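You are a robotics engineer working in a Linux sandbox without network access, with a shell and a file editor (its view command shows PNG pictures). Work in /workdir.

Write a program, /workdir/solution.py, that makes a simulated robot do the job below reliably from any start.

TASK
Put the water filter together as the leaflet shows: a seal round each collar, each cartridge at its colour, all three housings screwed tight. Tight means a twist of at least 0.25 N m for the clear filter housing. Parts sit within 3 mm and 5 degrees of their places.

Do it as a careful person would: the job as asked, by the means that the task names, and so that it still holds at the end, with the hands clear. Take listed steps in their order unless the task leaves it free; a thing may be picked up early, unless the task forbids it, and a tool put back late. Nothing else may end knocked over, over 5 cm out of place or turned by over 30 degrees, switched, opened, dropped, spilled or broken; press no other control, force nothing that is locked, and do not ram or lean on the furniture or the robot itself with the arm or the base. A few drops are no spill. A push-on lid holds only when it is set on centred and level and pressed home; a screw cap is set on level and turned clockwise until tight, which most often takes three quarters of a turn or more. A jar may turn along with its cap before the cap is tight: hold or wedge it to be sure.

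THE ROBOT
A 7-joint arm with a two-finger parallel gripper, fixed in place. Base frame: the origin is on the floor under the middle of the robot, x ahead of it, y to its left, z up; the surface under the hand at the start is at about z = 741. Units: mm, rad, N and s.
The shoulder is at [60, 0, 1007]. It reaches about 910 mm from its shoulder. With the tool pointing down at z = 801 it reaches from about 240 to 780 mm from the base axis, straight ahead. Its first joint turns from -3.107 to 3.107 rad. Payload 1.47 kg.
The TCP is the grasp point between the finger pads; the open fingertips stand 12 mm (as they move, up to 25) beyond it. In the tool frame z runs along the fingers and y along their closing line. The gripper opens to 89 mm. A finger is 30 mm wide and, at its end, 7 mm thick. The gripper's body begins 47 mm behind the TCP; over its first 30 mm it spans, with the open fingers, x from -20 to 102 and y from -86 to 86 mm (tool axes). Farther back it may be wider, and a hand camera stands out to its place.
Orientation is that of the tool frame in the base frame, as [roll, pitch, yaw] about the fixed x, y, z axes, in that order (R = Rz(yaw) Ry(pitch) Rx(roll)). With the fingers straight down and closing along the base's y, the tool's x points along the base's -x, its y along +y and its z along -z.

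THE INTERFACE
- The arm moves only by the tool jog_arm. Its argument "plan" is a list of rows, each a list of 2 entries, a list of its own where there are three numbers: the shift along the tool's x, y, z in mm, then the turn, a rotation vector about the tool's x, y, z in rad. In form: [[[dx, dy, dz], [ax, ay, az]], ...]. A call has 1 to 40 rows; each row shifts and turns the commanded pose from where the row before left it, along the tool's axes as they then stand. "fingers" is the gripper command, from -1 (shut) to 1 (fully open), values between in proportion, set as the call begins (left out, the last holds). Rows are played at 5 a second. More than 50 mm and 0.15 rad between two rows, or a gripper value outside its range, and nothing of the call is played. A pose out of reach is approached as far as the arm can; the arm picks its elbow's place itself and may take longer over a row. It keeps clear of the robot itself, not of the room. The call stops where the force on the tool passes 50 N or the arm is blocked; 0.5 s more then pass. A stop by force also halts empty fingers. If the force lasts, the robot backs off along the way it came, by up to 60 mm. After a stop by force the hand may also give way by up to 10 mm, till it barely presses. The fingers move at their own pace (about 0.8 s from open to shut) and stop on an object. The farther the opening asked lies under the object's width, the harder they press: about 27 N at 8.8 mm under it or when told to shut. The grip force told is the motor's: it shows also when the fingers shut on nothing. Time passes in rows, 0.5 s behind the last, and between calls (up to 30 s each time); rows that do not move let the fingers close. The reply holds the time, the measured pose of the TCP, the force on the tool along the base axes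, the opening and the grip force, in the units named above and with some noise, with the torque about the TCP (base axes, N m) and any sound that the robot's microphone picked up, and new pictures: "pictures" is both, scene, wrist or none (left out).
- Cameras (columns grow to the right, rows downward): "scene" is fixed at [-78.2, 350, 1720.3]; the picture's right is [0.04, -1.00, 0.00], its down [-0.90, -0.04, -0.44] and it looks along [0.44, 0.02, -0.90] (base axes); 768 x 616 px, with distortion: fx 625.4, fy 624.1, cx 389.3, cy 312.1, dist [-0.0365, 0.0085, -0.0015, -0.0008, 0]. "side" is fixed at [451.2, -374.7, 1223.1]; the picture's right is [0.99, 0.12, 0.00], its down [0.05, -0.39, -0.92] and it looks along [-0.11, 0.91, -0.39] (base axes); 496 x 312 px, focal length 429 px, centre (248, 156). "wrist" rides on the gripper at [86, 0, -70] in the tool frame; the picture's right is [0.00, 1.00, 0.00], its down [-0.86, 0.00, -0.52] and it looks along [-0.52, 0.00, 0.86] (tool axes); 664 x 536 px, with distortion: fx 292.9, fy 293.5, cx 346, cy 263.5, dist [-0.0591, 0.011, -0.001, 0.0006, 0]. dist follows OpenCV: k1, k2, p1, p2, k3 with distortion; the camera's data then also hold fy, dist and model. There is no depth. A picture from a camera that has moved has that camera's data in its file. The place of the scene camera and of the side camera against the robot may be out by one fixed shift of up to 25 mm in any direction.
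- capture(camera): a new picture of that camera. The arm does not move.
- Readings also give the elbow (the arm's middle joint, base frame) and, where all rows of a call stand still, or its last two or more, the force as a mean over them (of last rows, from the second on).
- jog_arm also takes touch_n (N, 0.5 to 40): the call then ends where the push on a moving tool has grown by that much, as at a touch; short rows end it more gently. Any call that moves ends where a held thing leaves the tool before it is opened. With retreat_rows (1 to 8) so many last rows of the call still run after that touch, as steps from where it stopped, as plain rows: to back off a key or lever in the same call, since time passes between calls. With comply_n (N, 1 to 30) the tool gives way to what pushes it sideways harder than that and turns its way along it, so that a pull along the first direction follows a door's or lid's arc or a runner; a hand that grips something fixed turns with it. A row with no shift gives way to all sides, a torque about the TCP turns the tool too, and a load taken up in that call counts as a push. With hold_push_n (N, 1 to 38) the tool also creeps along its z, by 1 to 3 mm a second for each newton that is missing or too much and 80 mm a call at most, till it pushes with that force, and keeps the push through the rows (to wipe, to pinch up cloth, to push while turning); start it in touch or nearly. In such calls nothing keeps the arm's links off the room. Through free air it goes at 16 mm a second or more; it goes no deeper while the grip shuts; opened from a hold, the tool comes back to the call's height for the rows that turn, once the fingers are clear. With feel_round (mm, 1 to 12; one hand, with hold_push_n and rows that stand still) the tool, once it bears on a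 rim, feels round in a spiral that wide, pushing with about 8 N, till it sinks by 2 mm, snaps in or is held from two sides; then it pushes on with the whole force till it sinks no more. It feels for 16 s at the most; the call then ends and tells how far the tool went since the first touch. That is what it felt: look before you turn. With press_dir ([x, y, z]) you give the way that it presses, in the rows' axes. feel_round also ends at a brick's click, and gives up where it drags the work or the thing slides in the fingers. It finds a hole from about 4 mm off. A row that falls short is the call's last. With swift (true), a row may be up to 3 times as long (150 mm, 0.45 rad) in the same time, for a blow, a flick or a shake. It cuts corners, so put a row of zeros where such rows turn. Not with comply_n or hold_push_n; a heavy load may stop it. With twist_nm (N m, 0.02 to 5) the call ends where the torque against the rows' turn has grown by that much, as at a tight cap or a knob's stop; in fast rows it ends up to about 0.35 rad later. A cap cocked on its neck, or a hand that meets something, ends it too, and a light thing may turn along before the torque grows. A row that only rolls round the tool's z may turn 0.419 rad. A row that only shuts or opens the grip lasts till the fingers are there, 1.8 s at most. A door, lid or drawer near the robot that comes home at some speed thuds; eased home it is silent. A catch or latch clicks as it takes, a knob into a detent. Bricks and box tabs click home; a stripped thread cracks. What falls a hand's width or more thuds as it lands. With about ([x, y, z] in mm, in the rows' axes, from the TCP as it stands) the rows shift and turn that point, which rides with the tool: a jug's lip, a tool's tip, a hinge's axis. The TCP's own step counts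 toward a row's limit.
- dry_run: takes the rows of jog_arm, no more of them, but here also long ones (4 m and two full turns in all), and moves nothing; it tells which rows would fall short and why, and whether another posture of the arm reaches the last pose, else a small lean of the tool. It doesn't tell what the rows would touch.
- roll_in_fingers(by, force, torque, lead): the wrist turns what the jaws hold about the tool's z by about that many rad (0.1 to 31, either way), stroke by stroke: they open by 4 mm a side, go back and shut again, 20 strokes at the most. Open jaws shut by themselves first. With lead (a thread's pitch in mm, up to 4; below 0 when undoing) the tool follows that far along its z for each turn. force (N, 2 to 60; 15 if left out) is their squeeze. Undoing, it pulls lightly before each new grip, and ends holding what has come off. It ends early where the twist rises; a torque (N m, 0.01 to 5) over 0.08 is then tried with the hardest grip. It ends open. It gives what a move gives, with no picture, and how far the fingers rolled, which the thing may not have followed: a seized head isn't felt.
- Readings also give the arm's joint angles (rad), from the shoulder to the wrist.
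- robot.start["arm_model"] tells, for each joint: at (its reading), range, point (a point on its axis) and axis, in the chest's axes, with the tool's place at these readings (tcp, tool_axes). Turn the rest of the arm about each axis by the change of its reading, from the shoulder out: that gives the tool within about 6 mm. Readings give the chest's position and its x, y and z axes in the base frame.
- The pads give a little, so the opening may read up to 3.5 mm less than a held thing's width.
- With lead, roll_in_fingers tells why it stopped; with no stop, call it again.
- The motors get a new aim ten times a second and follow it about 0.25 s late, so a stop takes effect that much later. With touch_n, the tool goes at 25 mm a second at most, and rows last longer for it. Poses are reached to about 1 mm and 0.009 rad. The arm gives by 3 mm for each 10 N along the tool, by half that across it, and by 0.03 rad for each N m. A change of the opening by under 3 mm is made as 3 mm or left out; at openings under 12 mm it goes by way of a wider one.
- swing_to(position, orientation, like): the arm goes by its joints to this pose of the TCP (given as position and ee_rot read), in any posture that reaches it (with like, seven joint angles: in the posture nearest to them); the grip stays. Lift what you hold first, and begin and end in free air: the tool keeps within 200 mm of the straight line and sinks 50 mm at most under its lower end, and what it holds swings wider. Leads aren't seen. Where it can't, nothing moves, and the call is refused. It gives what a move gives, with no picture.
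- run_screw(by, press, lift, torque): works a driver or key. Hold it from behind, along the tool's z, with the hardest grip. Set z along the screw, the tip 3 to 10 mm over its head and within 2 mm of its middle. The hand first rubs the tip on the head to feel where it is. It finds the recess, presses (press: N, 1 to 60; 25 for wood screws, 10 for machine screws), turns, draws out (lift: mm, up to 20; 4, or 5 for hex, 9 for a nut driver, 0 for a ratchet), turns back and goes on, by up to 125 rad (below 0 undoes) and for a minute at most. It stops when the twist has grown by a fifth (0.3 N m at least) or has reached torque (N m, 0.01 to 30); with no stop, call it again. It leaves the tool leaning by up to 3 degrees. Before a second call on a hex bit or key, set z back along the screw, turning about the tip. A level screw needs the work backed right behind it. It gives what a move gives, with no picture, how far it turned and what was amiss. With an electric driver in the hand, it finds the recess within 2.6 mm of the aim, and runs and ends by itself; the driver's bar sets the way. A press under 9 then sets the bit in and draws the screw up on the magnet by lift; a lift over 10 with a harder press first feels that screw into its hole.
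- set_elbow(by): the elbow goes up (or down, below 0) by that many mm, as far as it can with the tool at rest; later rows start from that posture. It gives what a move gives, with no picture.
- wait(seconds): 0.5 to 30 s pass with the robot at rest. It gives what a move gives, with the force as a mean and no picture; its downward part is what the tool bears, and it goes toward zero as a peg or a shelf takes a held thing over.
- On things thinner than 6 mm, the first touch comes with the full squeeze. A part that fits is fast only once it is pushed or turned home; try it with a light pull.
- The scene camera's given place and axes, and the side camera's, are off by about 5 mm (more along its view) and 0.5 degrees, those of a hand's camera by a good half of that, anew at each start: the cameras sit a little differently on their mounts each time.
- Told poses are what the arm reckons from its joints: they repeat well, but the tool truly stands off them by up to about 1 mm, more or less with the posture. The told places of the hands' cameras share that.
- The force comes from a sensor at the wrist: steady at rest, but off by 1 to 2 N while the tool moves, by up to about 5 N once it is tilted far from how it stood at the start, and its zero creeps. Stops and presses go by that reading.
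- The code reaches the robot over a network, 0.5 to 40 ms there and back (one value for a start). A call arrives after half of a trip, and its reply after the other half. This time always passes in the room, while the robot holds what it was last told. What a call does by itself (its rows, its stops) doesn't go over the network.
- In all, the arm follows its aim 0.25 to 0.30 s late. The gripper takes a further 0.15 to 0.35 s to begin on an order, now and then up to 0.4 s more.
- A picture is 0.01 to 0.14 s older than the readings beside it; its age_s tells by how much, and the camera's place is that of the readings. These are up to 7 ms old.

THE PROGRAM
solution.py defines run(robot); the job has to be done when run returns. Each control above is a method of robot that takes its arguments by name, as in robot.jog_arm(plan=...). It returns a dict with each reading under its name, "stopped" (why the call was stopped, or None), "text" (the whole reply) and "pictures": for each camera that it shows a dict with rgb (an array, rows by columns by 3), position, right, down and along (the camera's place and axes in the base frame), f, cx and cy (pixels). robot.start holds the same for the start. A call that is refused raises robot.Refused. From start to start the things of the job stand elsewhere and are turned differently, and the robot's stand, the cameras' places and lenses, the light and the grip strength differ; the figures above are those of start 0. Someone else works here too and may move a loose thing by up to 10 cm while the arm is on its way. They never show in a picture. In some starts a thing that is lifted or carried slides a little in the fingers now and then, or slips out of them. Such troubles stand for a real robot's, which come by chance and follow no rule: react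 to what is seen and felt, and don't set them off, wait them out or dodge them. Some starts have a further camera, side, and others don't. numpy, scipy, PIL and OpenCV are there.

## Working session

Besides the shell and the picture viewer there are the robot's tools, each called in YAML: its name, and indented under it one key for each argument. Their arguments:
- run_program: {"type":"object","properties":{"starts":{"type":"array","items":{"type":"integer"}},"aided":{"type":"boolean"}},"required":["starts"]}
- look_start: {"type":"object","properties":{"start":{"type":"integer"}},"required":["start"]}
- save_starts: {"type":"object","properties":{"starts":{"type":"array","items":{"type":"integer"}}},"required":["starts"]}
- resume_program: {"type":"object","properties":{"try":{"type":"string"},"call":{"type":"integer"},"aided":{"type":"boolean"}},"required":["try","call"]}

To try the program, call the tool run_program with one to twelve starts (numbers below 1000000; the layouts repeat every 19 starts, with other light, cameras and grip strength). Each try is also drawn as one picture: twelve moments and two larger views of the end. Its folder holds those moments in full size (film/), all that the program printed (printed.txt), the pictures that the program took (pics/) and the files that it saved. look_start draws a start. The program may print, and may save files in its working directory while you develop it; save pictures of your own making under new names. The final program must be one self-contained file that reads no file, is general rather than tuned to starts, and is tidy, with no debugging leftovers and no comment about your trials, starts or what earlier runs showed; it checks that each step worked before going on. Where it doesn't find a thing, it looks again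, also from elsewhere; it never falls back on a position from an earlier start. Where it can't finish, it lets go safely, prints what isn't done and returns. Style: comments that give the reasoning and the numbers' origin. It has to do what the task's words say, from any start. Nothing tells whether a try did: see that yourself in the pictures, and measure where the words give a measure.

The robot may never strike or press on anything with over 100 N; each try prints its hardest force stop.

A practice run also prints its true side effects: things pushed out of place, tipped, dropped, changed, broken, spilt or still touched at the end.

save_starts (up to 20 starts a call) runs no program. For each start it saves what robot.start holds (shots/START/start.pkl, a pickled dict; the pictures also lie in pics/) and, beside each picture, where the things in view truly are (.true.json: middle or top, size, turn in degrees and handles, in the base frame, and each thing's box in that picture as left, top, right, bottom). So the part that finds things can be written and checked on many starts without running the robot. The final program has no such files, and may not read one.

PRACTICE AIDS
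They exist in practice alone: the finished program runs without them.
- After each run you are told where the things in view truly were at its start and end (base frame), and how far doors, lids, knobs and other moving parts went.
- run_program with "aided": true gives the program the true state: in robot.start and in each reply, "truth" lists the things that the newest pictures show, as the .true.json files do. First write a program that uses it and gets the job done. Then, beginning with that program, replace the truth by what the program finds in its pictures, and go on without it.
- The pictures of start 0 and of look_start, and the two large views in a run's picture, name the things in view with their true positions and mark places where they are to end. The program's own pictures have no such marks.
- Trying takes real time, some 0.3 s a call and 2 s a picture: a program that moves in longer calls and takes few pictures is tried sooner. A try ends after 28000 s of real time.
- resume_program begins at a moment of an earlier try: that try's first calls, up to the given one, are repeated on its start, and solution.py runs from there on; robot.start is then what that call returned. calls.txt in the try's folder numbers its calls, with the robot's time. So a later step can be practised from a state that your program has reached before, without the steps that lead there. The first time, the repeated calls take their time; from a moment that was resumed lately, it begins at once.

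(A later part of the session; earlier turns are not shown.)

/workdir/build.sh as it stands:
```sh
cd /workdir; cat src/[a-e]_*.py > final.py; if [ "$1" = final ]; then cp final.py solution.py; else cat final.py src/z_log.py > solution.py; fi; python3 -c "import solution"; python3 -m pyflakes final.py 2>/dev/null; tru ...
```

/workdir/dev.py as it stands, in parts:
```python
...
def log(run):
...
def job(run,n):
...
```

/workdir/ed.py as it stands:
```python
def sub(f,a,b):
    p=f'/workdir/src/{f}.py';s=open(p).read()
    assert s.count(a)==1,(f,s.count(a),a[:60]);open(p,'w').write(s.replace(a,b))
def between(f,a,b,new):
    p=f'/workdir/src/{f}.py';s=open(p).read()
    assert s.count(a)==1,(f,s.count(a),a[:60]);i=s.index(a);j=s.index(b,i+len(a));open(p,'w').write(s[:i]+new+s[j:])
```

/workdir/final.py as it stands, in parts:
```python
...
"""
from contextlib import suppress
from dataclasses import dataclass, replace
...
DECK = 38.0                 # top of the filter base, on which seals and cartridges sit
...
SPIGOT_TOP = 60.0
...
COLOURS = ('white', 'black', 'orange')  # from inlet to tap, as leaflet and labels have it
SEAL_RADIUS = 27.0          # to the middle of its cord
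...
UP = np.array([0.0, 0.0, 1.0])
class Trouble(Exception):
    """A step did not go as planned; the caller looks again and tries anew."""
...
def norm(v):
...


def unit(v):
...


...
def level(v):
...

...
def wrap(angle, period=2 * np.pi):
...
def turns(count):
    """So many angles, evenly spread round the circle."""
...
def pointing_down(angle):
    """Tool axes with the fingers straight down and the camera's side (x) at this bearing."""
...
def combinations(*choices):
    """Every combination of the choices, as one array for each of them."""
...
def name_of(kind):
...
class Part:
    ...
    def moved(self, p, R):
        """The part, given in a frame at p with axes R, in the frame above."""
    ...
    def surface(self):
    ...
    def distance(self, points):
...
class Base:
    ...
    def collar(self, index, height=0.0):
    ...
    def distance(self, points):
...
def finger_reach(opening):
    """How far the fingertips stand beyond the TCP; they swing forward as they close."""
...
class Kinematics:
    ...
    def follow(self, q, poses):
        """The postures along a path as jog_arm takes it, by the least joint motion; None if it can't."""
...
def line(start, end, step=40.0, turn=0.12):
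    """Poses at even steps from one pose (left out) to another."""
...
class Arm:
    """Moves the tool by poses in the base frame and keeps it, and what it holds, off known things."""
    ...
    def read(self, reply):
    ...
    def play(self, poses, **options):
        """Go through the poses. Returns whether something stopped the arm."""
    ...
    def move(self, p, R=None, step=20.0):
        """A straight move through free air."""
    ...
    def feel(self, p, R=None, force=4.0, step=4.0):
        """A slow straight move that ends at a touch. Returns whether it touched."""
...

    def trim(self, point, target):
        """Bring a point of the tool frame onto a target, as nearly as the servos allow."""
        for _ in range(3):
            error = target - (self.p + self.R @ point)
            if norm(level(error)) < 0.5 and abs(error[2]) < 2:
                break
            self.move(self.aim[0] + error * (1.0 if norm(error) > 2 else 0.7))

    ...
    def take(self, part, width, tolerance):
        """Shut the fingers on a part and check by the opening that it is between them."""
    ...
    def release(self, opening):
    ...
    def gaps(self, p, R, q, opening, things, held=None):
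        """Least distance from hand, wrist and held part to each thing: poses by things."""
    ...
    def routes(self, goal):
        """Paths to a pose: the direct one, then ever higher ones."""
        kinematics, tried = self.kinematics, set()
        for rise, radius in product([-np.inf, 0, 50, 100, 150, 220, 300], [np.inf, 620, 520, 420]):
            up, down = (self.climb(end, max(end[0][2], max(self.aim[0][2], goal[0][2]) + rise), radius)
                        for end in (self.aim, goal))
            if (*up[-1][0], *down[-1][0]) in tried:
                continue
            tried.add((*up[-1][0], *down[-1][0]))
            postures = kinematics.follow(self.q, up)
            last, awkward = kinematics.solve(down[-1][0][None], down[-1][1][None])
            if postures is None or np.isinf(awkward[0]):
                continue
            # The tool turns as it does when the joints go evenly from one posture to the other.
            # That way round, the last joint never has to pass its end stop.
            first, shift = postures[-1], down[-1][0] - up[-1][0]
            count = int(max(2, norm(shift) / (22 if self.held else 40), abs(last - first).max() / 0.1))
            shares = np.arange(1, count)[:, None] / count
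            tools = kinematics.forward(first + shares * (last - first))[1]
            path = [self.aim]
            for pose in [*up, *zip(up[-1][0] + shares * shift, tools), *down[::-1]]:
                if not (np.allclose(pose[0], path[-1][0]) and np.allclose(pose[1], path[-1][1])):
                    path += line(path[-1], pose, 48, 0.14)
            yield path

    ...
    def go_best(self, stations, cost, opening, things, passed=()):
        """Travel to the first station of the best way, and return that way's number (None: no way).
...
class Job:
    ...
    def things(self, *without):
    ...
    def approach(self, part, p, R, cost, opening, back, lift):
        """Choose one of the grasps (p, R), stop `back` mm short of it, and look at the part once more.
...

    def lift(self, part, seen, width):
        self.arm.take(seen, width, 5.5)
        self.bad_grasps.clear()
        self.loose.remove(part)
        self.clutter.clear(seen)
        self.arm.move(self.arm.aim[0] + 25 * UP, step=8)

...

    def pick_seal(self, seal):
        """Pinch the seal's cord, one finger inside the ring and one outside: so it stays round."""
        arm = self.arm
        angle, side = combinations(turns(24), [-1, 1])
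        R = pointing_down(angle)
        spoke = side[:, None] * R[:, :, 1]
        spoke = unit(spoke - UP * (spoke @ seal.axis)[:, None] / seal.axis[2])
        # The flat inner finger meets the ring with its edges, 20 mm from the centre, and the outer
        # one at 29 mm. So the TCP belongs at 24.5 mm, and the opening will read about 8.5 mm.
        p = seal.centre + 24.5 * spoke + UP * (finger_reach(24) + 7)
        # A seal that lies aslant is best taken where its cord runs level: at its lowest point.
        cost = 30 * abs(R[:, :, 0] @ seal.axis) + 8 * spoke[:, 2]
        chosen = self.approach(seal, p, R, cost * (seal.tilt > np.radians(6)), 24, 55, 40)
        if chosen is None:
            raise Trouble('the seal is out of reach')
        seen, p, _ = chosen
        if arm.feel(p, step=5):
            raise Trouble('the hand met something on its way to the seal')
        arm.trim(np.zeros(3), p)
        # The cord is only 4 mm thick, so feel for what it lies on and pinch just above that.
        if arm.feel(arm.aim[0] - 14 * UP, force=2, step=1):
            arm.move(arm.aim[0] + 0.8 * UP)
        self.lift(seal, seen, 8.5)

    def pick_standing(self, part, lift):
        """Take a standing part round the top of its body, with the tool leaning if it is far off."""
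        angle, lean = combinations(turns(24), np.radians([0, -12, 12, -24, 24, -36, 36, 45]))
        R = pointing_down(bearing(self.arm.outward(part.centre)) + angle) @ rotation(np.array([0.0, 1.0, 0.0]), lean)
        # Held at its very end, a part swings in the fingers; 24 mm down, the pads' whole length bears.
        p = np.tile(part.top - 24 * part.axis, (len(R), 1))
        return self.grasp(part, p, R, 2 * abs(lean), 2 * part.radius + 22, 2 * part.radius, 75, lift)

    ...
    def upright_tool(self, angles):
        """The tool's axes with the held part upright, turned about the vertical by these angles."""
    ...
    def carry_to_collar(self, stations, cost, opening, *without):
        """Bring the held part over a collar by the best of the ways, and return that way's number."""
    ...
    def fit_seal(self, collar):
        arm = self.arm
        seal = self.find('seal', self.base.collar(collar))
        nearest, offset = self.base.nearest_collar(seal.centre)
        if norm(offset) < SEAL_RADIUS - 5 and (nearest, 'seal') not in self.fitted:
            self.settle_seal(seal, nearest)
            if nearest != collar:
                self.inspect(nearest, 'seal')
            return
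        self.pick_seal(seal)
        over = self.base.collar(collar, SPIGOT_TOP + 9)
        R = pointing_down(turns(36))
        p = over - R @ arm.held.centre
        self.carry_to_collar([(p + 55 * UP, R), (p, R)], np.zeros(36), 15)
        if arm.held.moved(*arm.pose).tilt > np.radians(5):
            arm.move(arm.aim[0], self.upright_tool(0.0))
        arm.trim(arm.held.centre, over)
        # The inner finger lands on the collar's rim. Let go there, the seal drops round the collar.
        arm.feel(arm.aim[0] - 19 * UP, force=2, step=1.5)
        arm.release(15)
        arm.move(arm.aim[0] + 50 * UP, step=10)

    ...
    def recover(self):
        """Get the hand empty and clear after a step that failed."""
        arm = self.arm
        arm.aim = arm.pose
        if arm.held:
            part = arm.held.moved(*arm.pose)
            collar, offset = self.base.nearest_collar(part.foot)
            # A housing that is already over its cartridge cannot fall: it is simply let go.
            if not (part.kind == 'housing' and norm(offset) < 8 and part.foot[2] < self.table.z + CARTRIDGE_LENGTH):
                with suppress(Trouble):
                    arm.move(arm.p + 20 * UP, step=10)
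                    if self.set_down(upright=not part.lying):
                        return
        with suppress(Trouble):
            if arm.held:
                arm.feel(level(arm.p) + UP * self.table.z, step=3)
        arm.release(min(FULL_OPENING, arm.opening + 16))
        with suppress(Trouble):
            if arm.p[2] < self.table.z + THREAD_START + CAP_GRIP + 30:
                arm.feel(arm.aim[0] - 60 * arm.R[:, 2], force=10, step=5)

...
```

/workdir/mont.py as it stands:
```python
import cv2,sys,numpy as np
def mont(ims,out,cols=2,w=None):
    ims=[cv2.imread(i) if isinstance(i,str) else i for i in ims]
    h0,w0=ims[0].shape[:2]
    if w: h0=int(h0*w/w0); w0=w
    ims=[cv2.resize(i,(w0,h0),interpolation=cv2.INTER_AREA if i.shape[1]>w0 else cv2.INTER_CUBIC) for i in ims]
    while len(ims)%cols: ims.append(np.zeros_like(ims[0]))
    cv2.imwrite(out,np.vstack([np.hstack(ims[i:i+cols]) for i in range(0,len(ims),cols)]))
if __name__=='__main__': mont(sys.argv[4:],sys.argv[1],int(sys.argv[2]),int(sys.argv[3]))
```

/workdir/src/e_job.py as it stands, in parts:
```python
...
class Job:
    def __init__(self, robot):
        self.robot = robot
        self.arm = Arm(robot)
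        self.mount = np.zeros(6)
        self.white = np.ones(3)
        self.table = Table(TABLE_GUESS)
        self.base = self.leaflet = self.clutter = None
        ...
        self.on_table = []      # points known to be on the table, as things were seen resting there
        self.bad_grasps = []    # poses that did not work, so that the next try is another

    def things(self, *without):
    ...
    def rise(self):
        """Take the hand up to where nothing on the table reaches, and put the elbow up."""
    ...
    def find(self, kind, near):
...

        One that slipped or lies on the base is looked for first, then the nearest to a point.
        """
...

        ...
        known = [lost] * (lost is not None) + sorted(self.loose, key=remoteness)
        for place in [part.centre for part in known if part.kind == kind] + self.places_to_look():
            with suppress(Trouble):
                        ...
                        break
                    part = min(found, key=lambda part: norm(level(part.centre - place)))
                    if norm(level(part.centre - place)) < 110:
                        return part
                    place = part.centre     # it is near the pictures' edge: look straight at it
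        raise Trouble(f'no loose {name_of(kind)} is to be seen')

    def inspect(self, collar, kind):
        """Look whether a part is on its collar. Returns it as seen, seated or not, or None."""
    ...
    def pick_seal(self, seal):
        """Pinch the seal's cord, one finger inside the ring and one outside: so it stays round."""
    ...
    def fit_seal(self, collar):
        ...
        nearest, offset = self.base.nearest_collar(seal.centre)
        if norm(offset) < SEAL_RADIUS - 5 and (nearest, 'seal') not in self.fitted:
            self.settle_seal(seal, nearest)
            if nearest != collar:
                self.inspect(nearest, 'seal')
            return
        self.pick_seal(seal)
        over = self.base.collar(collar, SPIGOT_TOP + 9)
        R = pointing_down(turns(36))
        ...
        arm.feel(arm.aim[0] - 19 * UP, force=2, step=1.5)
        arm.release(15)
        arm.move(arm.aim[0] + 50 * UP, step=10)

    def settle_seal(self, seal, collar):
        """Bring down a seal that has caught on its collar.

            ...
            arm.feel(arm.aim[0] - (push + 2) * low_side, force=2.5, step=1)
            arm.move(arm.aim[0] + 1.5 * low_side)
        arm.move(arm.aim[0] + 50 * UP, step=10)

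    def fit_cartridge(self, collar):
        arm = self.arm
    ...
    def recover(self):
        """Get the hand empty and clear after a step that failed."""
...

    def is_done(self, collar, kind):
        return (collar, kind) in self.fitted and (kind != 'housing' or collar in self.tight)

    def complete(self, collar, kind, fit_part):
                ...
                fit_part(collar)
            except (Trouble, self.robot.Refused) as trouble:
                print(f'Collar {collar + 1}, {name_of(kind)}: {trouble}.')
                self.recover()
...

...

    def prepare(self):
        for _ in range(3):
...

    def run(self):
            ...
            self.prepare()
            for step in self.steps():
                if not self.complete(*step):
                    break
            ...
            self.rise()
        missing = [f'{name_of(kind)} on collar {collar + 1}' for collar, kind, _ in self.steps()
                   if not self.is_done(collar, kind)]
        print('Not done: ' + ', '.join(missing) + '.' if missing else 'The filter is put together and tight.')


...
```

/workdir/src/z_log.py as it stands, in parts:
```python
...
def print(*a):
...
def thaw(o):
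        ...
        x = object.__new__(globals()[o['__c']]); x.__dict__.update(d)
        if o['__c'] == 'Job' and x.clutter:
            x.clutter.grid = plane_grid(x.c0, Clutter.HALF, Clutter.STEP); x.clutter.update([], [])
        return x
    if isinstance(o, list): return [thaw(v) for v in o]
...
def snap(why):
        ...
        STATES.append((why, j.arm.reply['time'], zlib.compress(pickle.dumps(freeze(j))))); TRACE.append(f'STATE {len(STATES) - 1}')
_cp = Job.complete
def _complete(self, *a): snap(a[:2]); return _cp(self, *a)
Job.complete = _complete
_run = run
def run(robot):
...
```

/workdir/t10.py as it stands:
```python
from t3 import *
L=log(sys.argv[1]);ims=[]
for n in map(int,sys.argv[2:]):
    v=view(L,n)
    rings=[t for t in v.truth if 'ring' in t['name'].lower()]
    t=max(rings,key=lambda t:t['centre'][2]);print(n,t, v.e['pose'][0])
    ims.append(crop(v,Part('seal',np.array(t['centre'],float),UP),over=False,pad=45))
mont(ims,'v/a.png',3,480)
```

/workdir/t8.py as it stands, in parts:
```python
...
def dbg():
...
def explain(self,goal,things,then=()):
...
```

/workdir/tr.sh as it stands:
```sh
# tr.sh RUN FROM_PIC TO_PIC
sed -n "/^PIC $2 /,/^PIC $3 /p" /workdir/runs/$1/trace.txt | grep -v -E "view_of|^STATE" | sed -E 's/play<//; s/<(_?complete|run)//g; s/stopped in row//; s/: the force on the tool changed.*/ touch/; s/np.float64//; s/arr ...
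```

View /workdir/v/a.png

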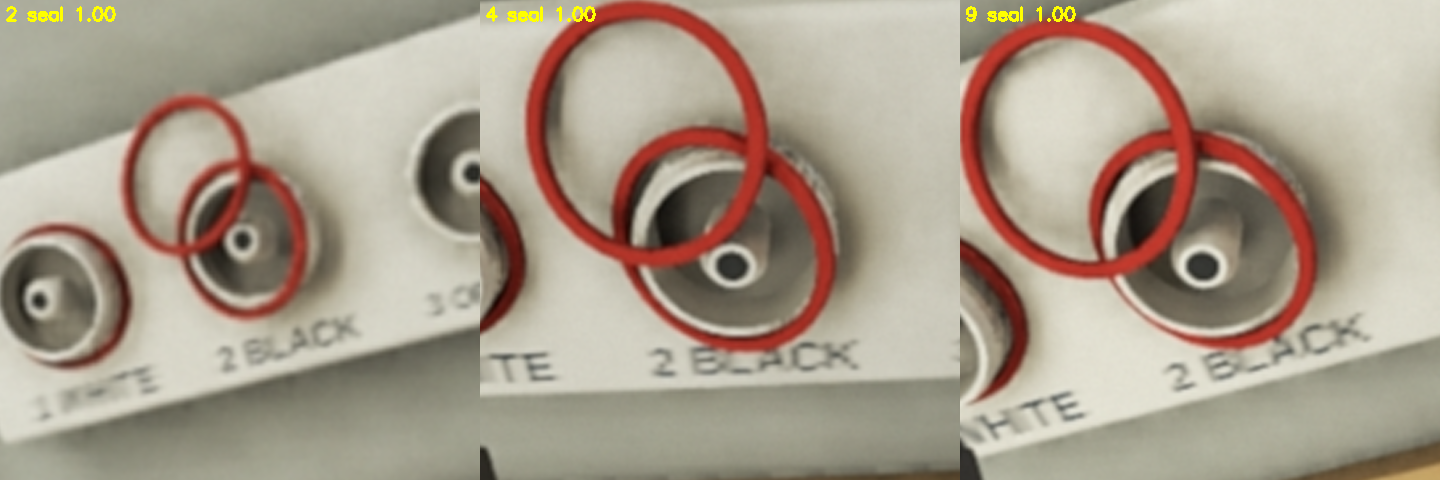

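```bash
cd /workdir && cat > e3.py <<'E'
from ed import *
between('e_job','''        if norm(offset) < SEAL_RADIUS - 5 and (nearest''','''        self.pick_seal(seal)
''','''        if norm(offset) < SEAL_RADIUS - 5:      # it has fallen over a spigot
            if (nearest, 'seal') not in self.fitted:
                self.settle_seal(seal, nearest)
                return nearest == collar or self.inspect(nearest, 'seal')
            self.inspect(nearest, 'seal')
            if (nearest, 'seal') not in self.fitted:
                raise Trouble(f'the seal on collar {nearest + 1} no longer sits right')
''')
sub('e_job','''                self.settle_seal(seal, nearest)
                return nearest == collar or self.inspect(nearest, 'seal')
''','''                return self.settle_seal(seal, nearest)
''')
sub('e_job','''            arm.move(arm.aim[0] + 1.5 * low_side)
        arm.move(arm.aim[0] + 50 * UP, step=10)
''','''            arm.move(arm.aim[0] + 1.5 * low_side)
        arm.move(arm.aim[0] + 50 * UP, step=10)
        self.inspect(collar, 'seal')
''')
between('e_job','''        One that slipped or lies on the base''','''        for place in [part.centre for part in known''','''        One that lies on the base is taken first, then one that slipped, then the nearest to a point.
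        """
        def remoteness(part):
            on_base = self.base.distance(level(part.centre) + UP * self.table.z) < 10
            tries = sum(norm(part.centre - centre) < 10 for centre in self.tried)
            return norm(level(part.centre - near)) + 300 * part.lying + 60 * tries - 2000 * on_base - 900 * (part is lost)

        lost, self.arm.lost = self.arm.lost, None
        known = sorted([lost] * (lost is not None) + self.loose, key=remoteness)
''')
sub('e_job','''                    part = min(found, key=lambda part: norm(level(part.centre - place)))
                    if norm(level(part.centre - place)) < 110:
                        return part
''','''                    part = min(found, key=remoteness)
                    if norm(level(part.centre - place)) < 110:
                        self.tried.append(part.centre)
                        return part
''')
sub('e_job','''        self.bad_grasps = []    # poses that did not work, so that the next try is another
''','''        self.tried = []         # where the parts were that the hand has gone for
        self.bad_grasps = []    # poses that did not work, so that the next try is another
''')
between('e_job','    def is_done(self, collar, kind):','    def prepare(self):','''    def open_steps(self):
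        """What is still to do, in the leaflet's order: all seals, all cartridges, all housings."""
        steps = [step for kinds in (['seal'] * 3, COLOURS, ['housing'] * 3) for step in enumerate(kinds)]
        return [(collar, kind) for collar, kind in steps
                if (collar, kind) not in self.fitted or kind == 'housing' and collar not in self.tight]

    def attempt(self, collar, kind):
        """Try once to fit a part, and look at the result."""
        try:
            if abs(self.arm.q[2]) > 0.9:
                self.rise()
            {'seal': self.fit_seal, 'housing': self.fit_housing}.get(kind, self.fit_cartridge)(collar)
        except (Trouble, self.robot.Refused) as trouble:
            print(f'Collar {collar + 1}, {name_of(kind)}: {trouble}.')
            self.recover()
        with suppress(Trouble):
            part = self.inspect(collar, kind)
            if (collar, kind) in self.fitted:
                self.doubted = None
            elif part:
                print(f'Collar {collar + 1}: the {part.name} does not sit right.')
                self.arm.lost = part

''')
between('e_job','''            for step in self.steps():
''','''        except (Trouble, self.robot.Refused) as trouble:
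            print(f'Giving up''','''            attempts = Counter()
            while self.open_steps() and attempts[self.open_steps()[0]] < 9:
                attempts[self.open_steps()[0]] += 1
                self.attempt(*self.open_steps()[0])
''')
between('e_job','''        missing = [f''','''        print('Not done''','''        missing = [f'{name_of(kind)} on collar {collar + 1}' for collar, kind in self.open_steps()]
''')
sub('e_job','''        arm.release(15)
        arm.move(arm.aim[0] + 50 * UP, step=10)
''','''        arm.release(15)
        arm.move(arm.aim[0] + 50 * UP, step=10)
''')
sub('a_head','from contextlib','from collections import Counter\nfrom contextlib')
sub('z_log','''_cp = Job.complete
def _complete(self, *a): snap(a[:2]); return _cp(self, *a)
Job.complete = _complete
''','''_cp = Job.attempt
def _complete(self, *a): snap(a[:2]); return _cp(self, *a)
Job.attempt = _complete
def work(j, until, n=9):
    while n and until in j.open_steps(): j.attempt(*j.open_steps()[0]); n -= 1
''')
sub('z_log',"if o['__c'] == 'Job' and x.clutter:\n","if o['__c'] == 'Job' and x.clutter:\n            x.__dict__.setdefault('tried', [])\n")
E
python3 e3.py && sed -i 's/<(_?complete|run)/<(_?complete|run|attempt|work)/' tr.sh && python3 mkres.py 022_start3 4 "arm.held = None; arm.aim = arm.pose; j.bad_grasps = []
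work(j, (2, 'seal'))" && python3 -c "import solution"; sed -n '/    def find(self/,/    def inspect/p' src/e_job.py
```

```text
202 306.1 s jog_arm
203 306.1 s capture
((2, 'seal'), 306.1)
    def find(self, kind, near):
        """A loose part of this kind, just seen.

        One that lies on the base is taken first, then one that slipped, then the nearest to a point.
        """
        def remoteness(part):
            on_base = self.base.distance(level(part.centre) + UP * self.table.z) < 10
            tries = sum(norm(part.centre - centre) < 10 for centre in self.tried)
            return norm(level(part.centre - near)) + 300 * part.lying + 60 * tries - 2000 * on_base - 900 * (part is lost)

        lost, self.arm.lost = self.arm.lost, None
        known = sorted([lost] * (lost is not None) + self.loose, key=remoteness)
        for place in [part.centre for part in known if part.kind == kind] + self.places_to_look():
            with suppress(Trouble):
                for _ in range(2):
                    found = [part for part in self.look_at(place, kind) if part.kind == kind]
                    if not found:
                        break
                    part = min(found, key=remoteness)
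                    if norm(level(part.centre - place)) < 110:
                        self.tried.append(part.centre)
                        return part
                    place = part.centre     # it is near the pictures' edge: look straight at it
        raise Trouble(f'no loose {name_of(kind)} is to be seen')

    def inspect(self, collar, kind):
```

resume_program:
  try: "022_start3"
  call: 231
  aided: true

```text
start 3: the program ran to its end; ended at 654 s after 184 calls; force stops 0; side effects: none; picture: runs/029_start3/film.png
truly, at the start (base frame, mm): water filter base middle [582.0, 339.0, 802.0], turned -42.0 degrees; red seal ring middle [398.0, 312.0, 753.0], turned -41.0 degrees; white filter cartridge middle [728.0, 98.0, 794.0], turned -151.0 degrees; red seal ring middle [462.0, 256.0, 753.0], turned -41.0 degrees; black filter cartridge middle [647.0, 85.0, 794.0], turned -148.0 degrees; red seal ring middle [526.0, 200.0, 753.0], turned -41.0 degrees; orange filter cartridge middle [820.0, 161.0, 794.0], turned -93.0 degrees; clear filter housing middle [331.0, 431.0, 768.0], turned 42.0 degrees; clear filter housing middle [342.0, 564.0, 768.0], turned 150.0 degrees; clear filter housing middle [453.0, 663.0, 768.0], turned -18.0 degrees; seal rest middle [462.0, 256.0, 745.0], turned -41.0 degrees
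truly, at the end (base frame, mm): water filter base middle [582.0, 339.0, 802.0], turned -42.0 degrees; red seal ring middle [501.0, 409.0, 779.0], turned -81.0 degrees; white filter cartridge middle [728.0, 98.0, 794.0], turned -151.0 degrees; red seal ring middle [564.0, 354.0, 779.0], turned -50.0 degrees; black filter cartridge middle [647.0, 85.0, 794.0], turned -148.0 degrees; red seal ring middle [605.0, 320.0, 791.0], turned -145.0 degrees; orange filter cartridge middle [820.0, 161.0, 794.0], turned -93.0 degrees; clear filter housing middle [331.0, 431.0, 768.0], turned 42.0 degrees; clear filter housing middle [342.0, 564.0, 768.0], turned 150.0 degrees; clear filter housing middle [453.0, 663.0, 768.0], turned -18.0 degrees; seal rest middle [462.0, 256.0, 745.0], turned -41.0 degrees; water filter leaflet middle [754.0, 522.0, 871.0], turned -51.0 degrees
[4] Collar 3, seal: the seal on collar 2 no longer sits right.
[6] inspect: none 2 seal
[9] Collar 2, seal: the collar is out of reach.
[14] Collar 3, seal: the collar is out of reach.
[16] inspect: none 2 seal
[22] hand seal seen [0. 0. 0.] tilt 20 true (array([-9.7, -7.9, 15.2]), 64)
[22] Collar 3, seal: the seal left the fingers.
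[27] Collar 3, seal: the fingers shut to 0.0 mm on the seal, not to 8.5 mm.
[29] inspect: none 2 seal
[32] Collar 3, seal: the fingers shut to 0.0 mm on the seal, not to 8.5 mm.
[34] inspect: none 2 seal
[37] Collar 3, seal: the fingers shut to 0.0 mm on the seal, not to 8.5 mm.
[39] inspect: none 2 seal
[42] Collar 3, seal: the fingers shut to 0.0 mm on the seal, not to 8.5 mm.
[44] inspect: none 2 seal
[47] Collar 3, seal: the hand met something on its way to the seal.
[49] inspect: none 2 seal
[49] twists []
```

```bash
cd /workdir && bash tr.sh 029_start3 6 33 200 | grep -v "trim\|travel\|recover\|approach\|>> [Ci]" | sed -E 's/ q\[.*\]//'; python3 t10.py 029_start3 9 18 19 21 26 46 >/dev/null; python3 -c "
from dev import *
L=log('029_start3')
for n in (4,9,14,18,19,21,26,31,36,41,46): print(n,[(t['centre'],t['tilt']) for t in L[n]['truth'] if 'ring' in t['name']][1:],[(p['centre'],p['axis'],round(p['score'],2)) for p in L[n]['loose'] if p['kind']=='seal'])
" | sed 's/array//g; s/np.float64//g'
```

```text
374.3 feel<pick_seal<fit_seal n11 {'touch_n': 4.0} p[570.8 409.8 812.5] e[0.7 -0.5 0.3] F[-0.8, -1.1, 0.1] T0.01 w23.4 
378.3 feel<pick_seal<fit_seal n14 {'touch_n': 2} p[569.7 410.3 801.9] e[0.1 -0.3 3.8] F[-1.2, -1.1, 0.7] T0.01 w23.4 13 touch
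379.0 move<pick_seal<fit_seal n1 {} p[569.6 410.3 803. ] e[-0.1 0. 0.3] F[-1.1, -1.1, 0.2] T0.02 w23.4 
381.0 set_opening<take<lift<pick_seal<fit_seal n2 {'fingers': -1.0} p[569.7 410.3 803. ] e[0. 0. 0.3] F[-0.8, -1.1, 0.0] T0.01 w8.4 
382.3 move<lift<pick_seal<fit_seal n4 {} p[569.6 410.4 827.9] e[-0.1 0.1 0.2] F[-0.8, -1.0, 0.2] T0.01 w8.4 
!! ('the collar is out of reach',)
inspect 1 seal (([0.3, -0.6, 2.3]), 1, (1.0))
413.7 feel<pick_seal<fit_seal n11 {'touch_n': 4.0} p[575.9 410.6 812.1] e[-0.4 -0.4 -0.1] F[-0.4, -0.8, 0.4] T0.02 w24.5 
419.2 feel<pick_seal<fit_seal n14 {'touch_n': 2} p[576.2 410.8 802. ] e[-0.2 -0.6 3.5] F[-0.9, -1.3, 0.9] T0.02 w24.5 14 touch
420.0 move<pick_seal<fit_seal n1 {} p[576. 410.9 802.8] e[-0.2 0.1 0. ] F[-1.0, -0.7, 0.4] T0.02 w24.5 
421.5 set_opening<take<lift<pick_seal<fit_seal n2 {'fingers': -1.0} p[576. 410.9 802.9] e[-0.2 0.1 0.1] F[-1.1, -0.3, 0.5] T0.01 w8.8 
422.9 move<lift<pick_seal<fit_seal n4 {} p[576.3 410.9 827.7] e[0.1 0.1 -0.1] F[-0.3, -0.9, -0.2] T0.01 w8.8 
!! ('the collar is out of reach',)
inspect 2 seal None
456.1 feel<pick_seal<fit_seal n11 {'touch_n': 4.0} p[576. 411. 812.2] e[0.1 -0.4 0.2] F[-0.8, -0.9, 0.7] T0.02 w24.1 
459.3 feel<pick_seal<fit_seal n14 {'touch_n': 2} p[576. 411.1 801.9] e[0.1 -0.3 3.9] F[-0.9, -1.1, 1.1] T0.01 w24.5 13 touch
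460.0 move<pick_seal<fit_seal n1 {} p[576.1 411.1 802.9] e[0.1 0. 0.2] F[-0.6, -1.1, 0.4] T0.03 w24.1 
461.6 set_opening<take<lift<pick_seal<fit_seal n2 {'fingers': -1.0} p[577.7 411.8 808.4] e[1.7 0.7 5.7] F[-0.7, -2.0, 7.4] T0.02 w4.9 
462.9 move<lift<pick_seal<fit_seal n4 {} p[576. 411.3 827. ] e[0. 0.2 -0.7] F[-0.8, -1.0, 0.2] T0.02 w4.9 
PIC 21 ['look_past_part', 'carry_to_collar', 'fit_seal', 'attempt']
>> hand seal seen [0. 0. 0.] tilt 20 true (([-9.7, -7.9, 15.2]), 64)
471.6 move<fit_seal n3 {} p[608.6 283.8 881.5] e[0.1 0.2 0. ] F[-0.7, -1.0, 0.3] T0.01 w0.0 3: the held thing left the tool; the commanded pose is now the measured one
!! ('the seal left the fingers',)
!! ('the arm fell short of its aim',)
!! ('the camera cannot be brought to where it should look',)
!! ('the camera cannot be brought to where it should look',)
!! ('the camera cannot be brought to where it should look',)
!! ('the camera cannot be brought to where it should look',)
!! ('the camera cannot be brought to where it should look',)
518.9 feel<pick_seal<fit_seal n11 {'touch_n': 4.0} p[587.8 335.1 816.9] e[-0.3 -0.5 0.5] F[-0.2, -0.7, 0.5] T0.02 w23.4 
520.8 feel<pick_seal<fit_seal n14 {'touch_n': 2} p[587.7 335.1 816.8] e[-0.6 -0.8 14.7] F[-0.7, -0.9, 1.3] T0.02 w23.4 3 touch
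521.6 move<pick_seal<fit_seal n1 {} p[587.7 335.1 817.2] e[0. 0. -0.4] F[-0.1, -1.0, 0.2] T0.01 w23.4 
523.1 set_opening<take<lift<pick_seal<fit_seal n2 {'fingers': -1.0} p[587.4 335.6 817.7] e[-0.3 0.5 0.1] F[-0.4, -1.2, 0.3] T0.02 w0.0 
!! ('the fingers shut to 0.0 mm on the seal, not to 8.5 mm',)
inspect 2 seal None
544.3 feel<pick_seal<fit_seal n11 {'touch_n': 4.0} p[621.6 302.5 831.2] e[0.4 -0.1 0.3] F[-0.4, -1.1, 0.2] T0.01 w24.5 
547.0 feel<pick_seal<fit_seal n14 {'touch_n': 2} p[621.3 302.9 822.8] e[0.1 0.3 5.9] F[-0.5, -1.3, 0.7] T0.02 w24.5 11 touch
547.8 move<pick_seal<fit_seal n1 {} p[621.5 302.7 823.6] e[0.2 -0.2 0. ] F[-0.5, -1.1, 0.3] T0.01 w24.5 
549.4 set_opening<take<lift<pick_seal<fit_seal n2 {'fingers': -1.0} p[621.7 302.8 825.7] e[0.4 -0.1 2.1] F[0.2, -1.2, 2.9] T0.02 w0.0 
!! ('the fingers shut to 0.0 mm on the seal, not to 8.5 mm',)
4 [([562.0, 357.0, 789.0], 20), ([570.0, 387.0, 789.0], 21)] [(([561.83, 357.45, 789.26]), ([-0.24,  0.26,  0.94]), (1.0)), (([570.05, 387.61, 789.12]), ([-0.01,  0.38,  0.93]), (1.0))]
9 [([565.0, 353.0, 779.0], 0), ([570.0, 388.0, 788.0], 19)] [(([561.69, 357.26, 788.8 ]), ([-0.26,  0.25,  0.93]), (1.0))]
14 [([565.0, 353.0, 779.0], 0), ([570.0, 388.0, 788.0], 19)] []
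18 [([565.0, 353.0, 779.0], 0), ([570.0, 388.0, 788.0], 19)] [(([569.69, 386.8 , 784.66]), ([0.03, 0.29, 0.96]), (1.0))]
19 [([565.0, 353.0, 779.0], 0), ([570.0, 388.0, 788.0], 19)] [(([569.69, 386.8 , 784.66]), ([0.03, 0.29, 0.96]), (1.0))]
21 [([565.0, 353.0, 779.0], 0), ([618.0, 290.0, 876.0], 64)] []
26 [([565.0, 353.0, 779.0], 0), ([605.0, 318.0, 791.0], 18)] [(([604.57, 319.04, 791.75]), ([-0.2 ,  0.23,  0.95]), (1.0))]
31 [([565.0, 353.0, 779.0], 0), ([605.0, 318.0, 791.0], 18)] [(([604.72, 319.32, 790.81]), ([-0.21,  0.22,  0.95]), (1.0))]
36 [([564.0, 354.0, 779.0], 0), ([605.0, 318.0, 791.0], 18)] [(([604.01, 319.37, 790.44]), ([-0.19,  0.22,  0.96]), (1.0))]
41 [([564.0, 354.0, 779.0], 0), ([605.0, 320.0, 791.0], 18)] [(([604.29, 320.6 , 791.27]), ([-0.21,  0.21,  0.95]), (1.0))]
46 [([564.0, 354.0, 779.0], 0), ([605.0, 320.0, 791.0], 18)] [(([604.04, 320.77, 791.57]), ([-0.22,  0.22,  0.95]), (1.0))]
```

View /workdir/v/a.png

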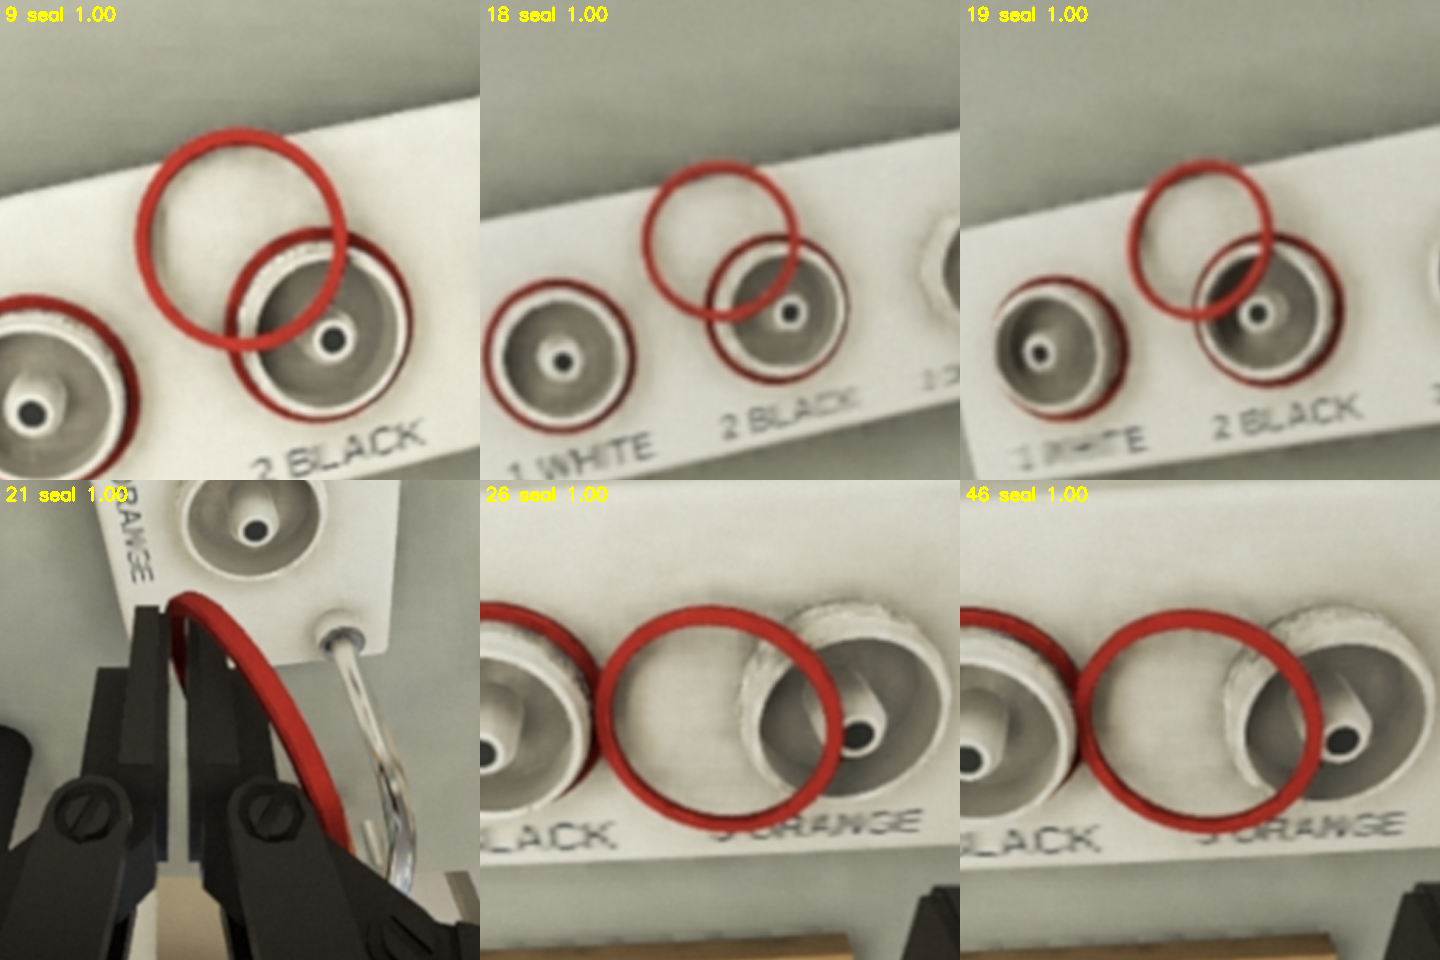

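```bash
cd /workdir && cat t8.py; grep -n "^STATE\|^!!" runs/029_start3/trace.txt | head -24 | tr '\n' ' '; echo; grep -B3 "collar is out of reach',\|fell short" runs/029_start3/trace.txt | cut -c1-220
```

```text
from dev import *
import collections
def dbg():
    _rank=Arm.rank
    def rank(self,stations,cost,opening,things):
        r=_rank(self,stations,cost,opening,things)
        ik=[self.kinematics.solve(p,R) for p,R in stations];ok=np.all([np.isfinite(a) for _,a in ik],axis=0)
        hit=collections.Counter()
        for (p,R),(q,_) in zip(stations,ik):
            if ok.any():
                g=self.gaps(p[ok],R[ok],q[ok],opening,things)
                for t,c in zip(things,(g<.5).sum(0)):
                    if c: hit[getattr(t,'kind',type(t).__name__)]+=int(c)
        print('   rank',len(cost),'ik',[int(np.isfinite(a).sum()) for _,a in ik],'all',ok.sum(),'left',len(r),dict(hit),ik[0][0][r[0]] if r else '');return r
    Arm.rank=rank
    _travel=Arm.travel
    def travel(self,goal,things,then=(),m=25):
        r=_travel(self,goal,things,then,m)
        if not r: why['fail']+=1
        else: print('   ok after',why['fail'],self.q);why.clear()
        return r
    Arm.travel=travel
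why=collections.Counter()
if __name__=='__main__':
  dbg()
  for run in sys.argv[1:]:
    for n,s in enumerate(states(run)):
        if 'free spot' in str(s[0]):
          for up in (True,False):
            j=job(run,n);print(run,n,up,j.arm.held.axis);why.clear()
            try: j.set_down(up)
            except Trouble as t: print('  ',t,dict(why))
def explain(self,goal,things,then=()):
    onward=[goal]
    for pose in then: onward+=line(onward[-1],pose)
    for path in self.routes(goal):
        top=max(p[2] for p,_ in path)
        q=self.kinematics.follow(self.q,path+onward)
        if q is None:
            k=next(k for k in range(1,len(path+onward)+1) if self.kinematics.follow(self.q,(path+onward)[:k]) is None)
            print('     top %.0f follow fails at'%top,k,len(path),self.kinematics.follow(self.q,(path+onward)[:k-1])[-1:]);continue
        p,R=(np.array(c) for c in zip(self.aim,*path));g=self.gaps(p,R,np.vstack([self.q,q[:len(path)]]),self.opening,things,self.held)
        need=np.minimum(25,np.minimum(g[0],g[-1])-1.5)
        print('     top %.0f'%top,len(path),[(getattr(t,'kind',type(t).__name__),int(k),round(a),round(b)) for t,k,a,b in zip(things,g.argmin(0),g.min(0),need) if a<=b])
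    raise Moved
1:STATE 0 11:!! ('the seal on collar 2 no longer sits right',) 12:STATE 1 22:STATE 2 37:!! ('the collar is out of reach',) 38:STATE 3 50:STATE 4 67:!! ('the collar is out of reach',) 68:STATE 5 81:STATE 6 103:!! ('the seal left the fingers',) 104:STATE 7 108:!! ('the arm fell short of its aim',) 109:STATE 8 111:!! ('the camera cannot be brought to where it should look',) 112:STATE 9 113:STATE 10 114:!! ('the camera cannot be brought to where it should look',) 115:STATE 11 116:!! ('the camera cannot be brought to where it should look',) 117:STATE 12 118:!! ('the camera cannot be brought to where it should look',) 119:STATE 13 120:!! ('the camera cannot be brought to where it should look',) 
379.0 play<move<pick_seal<fit_seal<attempt n1 {} p[569.6 410.3 803. ] e[-0.1  0.   0.3] F[-1.1, -1.1, 0.2] T0.02 w23.4 q[ 0.8  0.8 -0.1  1.3  0.1  1.   0.6]  
381.0 set_opening<take<lift<pick_seal<fit_seal n2 {'fingers': -1.0} p[569.7 410.3 803. ] e[0.  0.  0.3] F[-0.8, -1.1, 0.0] T0.01 w8.4 q[ 0.8  0.8 -0.1  1.3  0.1  1.   0.6]  
382.3 play<move<lift<pick_seal<fit_seal n4 {} p[569.6 410.4 827.9] e[-0.1  0.1  0.2] F[-0.8, -1.0, 0.2] T0.01 w8.4 q[ 0.8  0.8 -0.1  1.3  0.1  1.1  0.6]  
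!! ('the collar is out of reach',)
--
420.0 play<move<pick_seal<fit_seal<attempt n1 {} p[576.  410.9 802.8] e[-0.2  0.1  0. ] F[-1.0, -0.7, 0.4] T0.02 w24.5 q[ 0.7  0.8 -0.   1.3  0.   1.   0.9]  
421.5 set_opening<take<lift<pick_seal<fit_seal n2 {'fingers': -1.0} p[576.  410.9 802.9] e[-0.2  0.1  0.1] F[-1.1, -0.3, 0.5] T0.01 w8.8 q[ 0.7  0.8 -0.   1.3  0.   1.   0.9]  
422.9 play<move<lift<pick_seal<fit_seal n4 {} p[576.3 410.9 827.7] e[ 0.1  0.1 -0.1] F[-0.3, -0.9, -0.2] T0.01 w8.8 q[ 0.7  0.8 -0.   1.3  0.   1.1  0.9]  
!! ('the collar is out of reach',)
--
>> Collar 3, seal: the seal left the fingers.
473.2 set_opening<release<recover<attempt<_complete n2 {'fingers': -0.6404494382022472} p[608.7 283.7 881.4] e[ 0.1 -0.1 -0.1] F[-1.0, -1.3, 0.4] T0.01 w16.1 q[ 0.4  1.   0.3  0.8 -0.3  1.7 -1.7]  
474.9 play<feel<recover<attempt<_complete n13 {'touch_n': 10} p[612.8 288.3 901.5] e[ -9.9  -9.9 -36.5] F[-0.8, -1.1, 0.5] T0.01 w16.1 q[ 0.5  1.2  0.2  0.4 -0.3  1.9 -1.7]  
!! ('the arm fell short of its aim',)
```

```bash
cd /workdir && python3 - <<'E'
s=open('t8.py').read()
s=s[:s.index('def explain')]+'''def explain(self,goal,things,then=(),margin=25):
    onward=[goal]
    for pose in then: onward+=line(onward[-1],pose)
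    print('   from',self.aim[0],self.q,'to',goal[0])
    for path in list(self.routes(goal))[:7]:
        top=max(p[2] for p,_ in path)
        q=self.kinematics.follow(self.q,path+onward)
        if q is None:
            k=next(k for k in range(1,len(path+onward)+1) if self.kinematics.follow(self.q,(path+onward)[:k]) is None)
            print('     top %.0f follow fails at'%top,k,len(path),k>1 and self.kinematics.follow(self.q,(path+onward)[:k-1])[-1:]);continue
        p,R=(np.array(c) for c in zip(*path));g=self.gaps(p,R,q[:len(path)],self.opening,things,self.held)
        near = [0.7 * g[end] - 1 + 0.15 * norm(level(p - p[end]))[:, None] for end in (0, -1)]
        d=g-np.minimum(margin, np.minimum(*near) + np.minimum(g[0], 0))
        print('     top %.0f'%top,len(path),[(getattr(t,'kind',type(t).__name__),int(k),round(a,1),round(b,1)) for t,k,a,b in zip(things,d.argmin(0),d.min(0),g[0]) if a<=0])
    raise Moved
'''
open('t8.py','w').write(s)
E
cat > t12.py <<'E'
from t8 import *
dbg();Arm.travel=explain
j=job('029_start3',5);arm=j.arm;print(arm.kinematics.low,arm.kinematics.high)
over = j.base.collar(2, SPIGOT_TOP + 9);R = pointing_down(turns(36));p = over - R @ arm.held.centre
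try: j.carry_to_collar([(p + 55 * UP, R), (p, R)], np.zeros(36), 15)
except (Moved,Trouble) as e: print(repr(e))
j=job('029_start3',9)
try: j.inspect(2,'seal')
except (Moved,Trouble) as e: print(repr(e))
E
python3 t12.py
```

```text
[-3.05 -2.02 -3.05 -0.05 -3.05 -1.66 -3.05] [3.05 2.06 3.05 3.16 3.05 3.11 3.05]
   rank 36 ik [32, 32] all 32 left 0 {'Base': 32} 
Trouble('the collar is out of reach')
   rank 200 ik [96] all 96 left 89 {} [ 0.35  0.43  0.    1.53  0.25  1.13 -0.19]
   from [612.8 288.3 901.5] [ 0.48  1.18  0.22  0.36 -0.28  1.94 -1.74] to [615.04 249.1  954.17]
     top 954 follow fails at 2 19 [[ 0.48  1.17  0.21  0.39 -0.28  1.93 -1.73]]
Moved()
```

```bash
cd /workdir && cat > e4.py <<'E'
from ed import *
between('e_job','    def pick_seal(self, seal):','    def pick_standing','''    def pick_seal(self, seal):
        """Pinch the seal's cord, one finger inside the ring and one outside: so it stays round."""
        arm, opening = self.arm, 18.0
        angle, side = combinations(turns(48), [-1, 1])
        R = pointing_down(angle)
        spoke = side[:, None] * R[:, :, 1]
        spoke = unit(spoke - seal.axis * (spoke @ seal.axis)[:, None])
        # The flat inner finger meets the ring with its edges, 20 mm from the centre, and the outer
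        # one at 29 mm. So the TCP belongs at 24.5 mm, and the opening will read about 8.5 mm.
        tips = seal.centre + 24.5 * spoke
        # Where a seal lies aslant, the tips must get under its cord along all their width.
        slope = abs(R[:, :, 0] @ seal.axis)
        floor = self.table.z + DECK * (seal.centre[2] > self.table.z + DECK - 3)
        tips[:, 2] = np.maximum(tips[:, 2] - 15 * slope - 3, floor + 1)
        chosen = self.approach(seal, tips + UP * finger_reach(opening), R, 12 * slope + 8 * spoke[:, 2], opening, 65, 50)
        if chosen is None:
            raise Trouble('the seal is out of reach')
        seen, p, _ = chosen
        over = level(p) + UP * (seen.surface()[:, 2].max() + 5 + finger_reach(opening))
        if arm.feel(over, step=5):
            raise Trouble('the hand met something on its way to the seal')
        arm.trim(np.zeros(3), over)
        # The cord is only 4 mm thick, so feel for what it lies on and pinch just above that.
        if arm.feel(arm.aim[0] + p - over - 4 * UP, force=2, step=1):
            arm.move(arm.aim[0] + 0.6 * UP)
        # A lean of under 6 degrees is within what the pictures tell.
        self.lift(seal, seen if seen.tilt > np.radians(6) else replace(seen, axis=UP), 8.5, tolerance=2.8)
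        arm.least_width = 2.0   # it may well twist in the pinch and still be held

''')
sub('e_job','''    def lift(self, part, seen, width):
        self.arm.take(seen, width, 5.5)''','''    def lift(self, part, seen, width, tolerance=5.5):
        self.arm.take(seen, width, tolerance)''')
between('e_job','''        over = self.base.collar(collar, SPIGOT_TOP + 9)
''','''        arm.release(15)
''','''        over = self.base.collar(collar, SPIGOT_TOP + 15)
        R = self.upright_tool(turns(36))
        p = over - R @ arm.held.centre
        self.carry_to_collar([(p + 50 * UP, R), (p, R)], np.zeros(36), 15)
        if arm.held.moved(*arm.pose).tilt > np.radians(8):
            R = self.upright_tool(turns(36))
            arm.go_best([(over + 10 * UP - R @ arm.held.centre, R)], abs(wrap(turns(36))), 15, self.things(self.clutter))
        arm.trim(arm.held.centre, over)
        # The inner finger lands on the collar's rim. Let go there, the seal drops round the collar.
        arm.feel(arm.aim[0] - 25 * UP, force=2, step=1.5)
''')
sub('b_arm','''            count = int(max(2, norm(shift) / (22 if self.held else 40), abs(last - first).max() / 0.1))
''','''            count = int(max(2, norm(shift) / step, abs(last - first).max() / 0.1))
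''')
sub('b_arm','''        kinematics, tried = self.kinematics, set()
''','''        kinematics, tried = self.kinematics, set()
        # A load is carried gently, and a nearly straight elbow has to turn far for a small step.
        step = 10 if self.q[3] < 0.55 else 22 if self.held else 40
''')
sub('b_arm','''    def trim(self, point, target):''','''    def back_off(self, way):
        """Draw the fingers back along themselves, but not so far that the elbow goes straight."""
        poses = line(self.aim, (self.aim[0] - way * self.aim[1][:, 2], self.aim[1]), step=5)
        while poses and ((postures := self.kinematics.follow(self.q, poses)) is None or postures[-1, 3] < 0.45):
            poses.pop()
        self.play(poses, touch_n=10)

    def trim(self, point, target):''')
sub('e_job','arm.feel(arm.aim[0] - 60 * arm.R[:, 2], force=10, step=5)','arm.back_off(60)')
E
python3 e4.py && grep -n "^PIC 26 " -B1 runs/029_start3/trace.txt | cut -c1-60; grep -n "^STATE 1[3-9]\|^PIC 2[2-7]" runs/029_start3/trace.txt | cut -c1-40 | tr '\n' ' '; head -2 runs/029_start3/calls.txt; grep "capture" runs/029_start3/calls.txt | sed -n '84,92p'
```

```text
130-512.6 play<travel<go_best<approach<pick_seal n5 {} p[587
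131:PIC 26 ['approach', 'pick_seal', 'fit_seal', 'attempt']
119:STATE 13 121:STATE 14 123:PIC 22 ['view_of', 'stereo', 'look_a 125:PIC 23 ['view_of', 'stereo', 'look_a 127:PIC 24 ['view_of', 'stereo', 'look_a 129:PIC 25 ['view_of', 'stereo', 'look_a 131:PIC 26 ['approach', 'pick_seal', 'fi 140:STATE 15 146:PIC 27 ['view_of', 'stereo', 'inspec 151:STATE 16 165:STATE 17 176:STATE 18 190:STATE 19 1 5.4 s jog_arm
2 6.8 s jog_arm
303 450.6 s capture
312 469.5 s capture
318 502.4 s capture
320 504.4 s capture
322 507.4 s capture
324 509.2 s capture
326 512.6 s capture
338 530.8 s capture
340 532.6 s capture
```

```bash
cd /workdir && python3 mkres.py 029_start3 14 "arm.held = None; arm.aim = arm.pose; j.bad_grasps = []
work(j, (2, 'seal'), 5)" && python3 -c "import solution"
```

```text
316 476.7 s jog_arm
(('the camera cannot be brought to where it should look',), 476.7)
```

resume_program:
  try: "029_start3"
  call: 320
  aided: true

```text
start 3: the program ran to its end; ended at 583 s after 51 calls; force stops 0; side effects: none; picture: runs/030_start3/film.png
truly, at the start (base frame, mm): water filter base middle [582.0, 339.0, 802.0], turned -42.0 degrees; red seal ring middle [398.0, 312.0, 753.0], turned -41.0 degrees; white filter cartridge middle [728.0, 98.0, 794.0], turned -151.0 degrees; red seal ring middle [462.0, 256.0, 753.0], turned -41.0 degrees; black filter cartridge middle [647.0, 85.0, 794.0], turned -148.0 degrees; red seal ring middle [526.0, 200.0, 753.0], turned -41.0 degrees; orange filter cartridge middle [820.0, 161.0, 794.0], turned -93.0 degrees; clear filter housing middle [331.0, 431.0, 768.0], turned 42.0 degrees; clear filter housing middle [342.0, 564.0, 768.0], turned 150.0 degrees; clear filter housing middle [453.0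, 663.0, 768.0], turned -18.0 degrees; seal rest middle [462.0, 256.0, 745.0], turned -41.0 degrees
truly, at the end (base frame, mm): water filter base middle [582.0, 339.0, 802.0], turned -42.0 degrees; red seal ring middle [501.0, 409.0, 779.0], turned -81.0 degrees; white filter cartridge middle [728.0, 98.0, 794.0], turned -151.0 degrees; red seal ring middle [565.0, 353.0, 779.0], turned -50.0 degrees; black filter cartridge middle [647.0, 85.0, 794.0], turned -148.0 degrees; red seal ring middle [628.0, 297.0, 779.0], turned 174.0 degrees; orange filter cartridge middle [820.0, 161.0, 794.0], turned -93.0 degrees; clear filter housing middle [331.0, 431.0, 768.0], turned 42.0 degrees; clear filter housing middle [342.0, 564.0, 768.0], turned 150.0 degrees; clear filter housing middle [453.0, 663.0, 768.0], turned -18.0 degrees; seal rest middle [462.0, 256.0, 745.0], turned -41.0 degrees; water filter leaflet middle [754.0, 522.0, 871.0], turned -51.0 degrees
[8] Collar 3: the seal does not sit right.
[14] twists []
```

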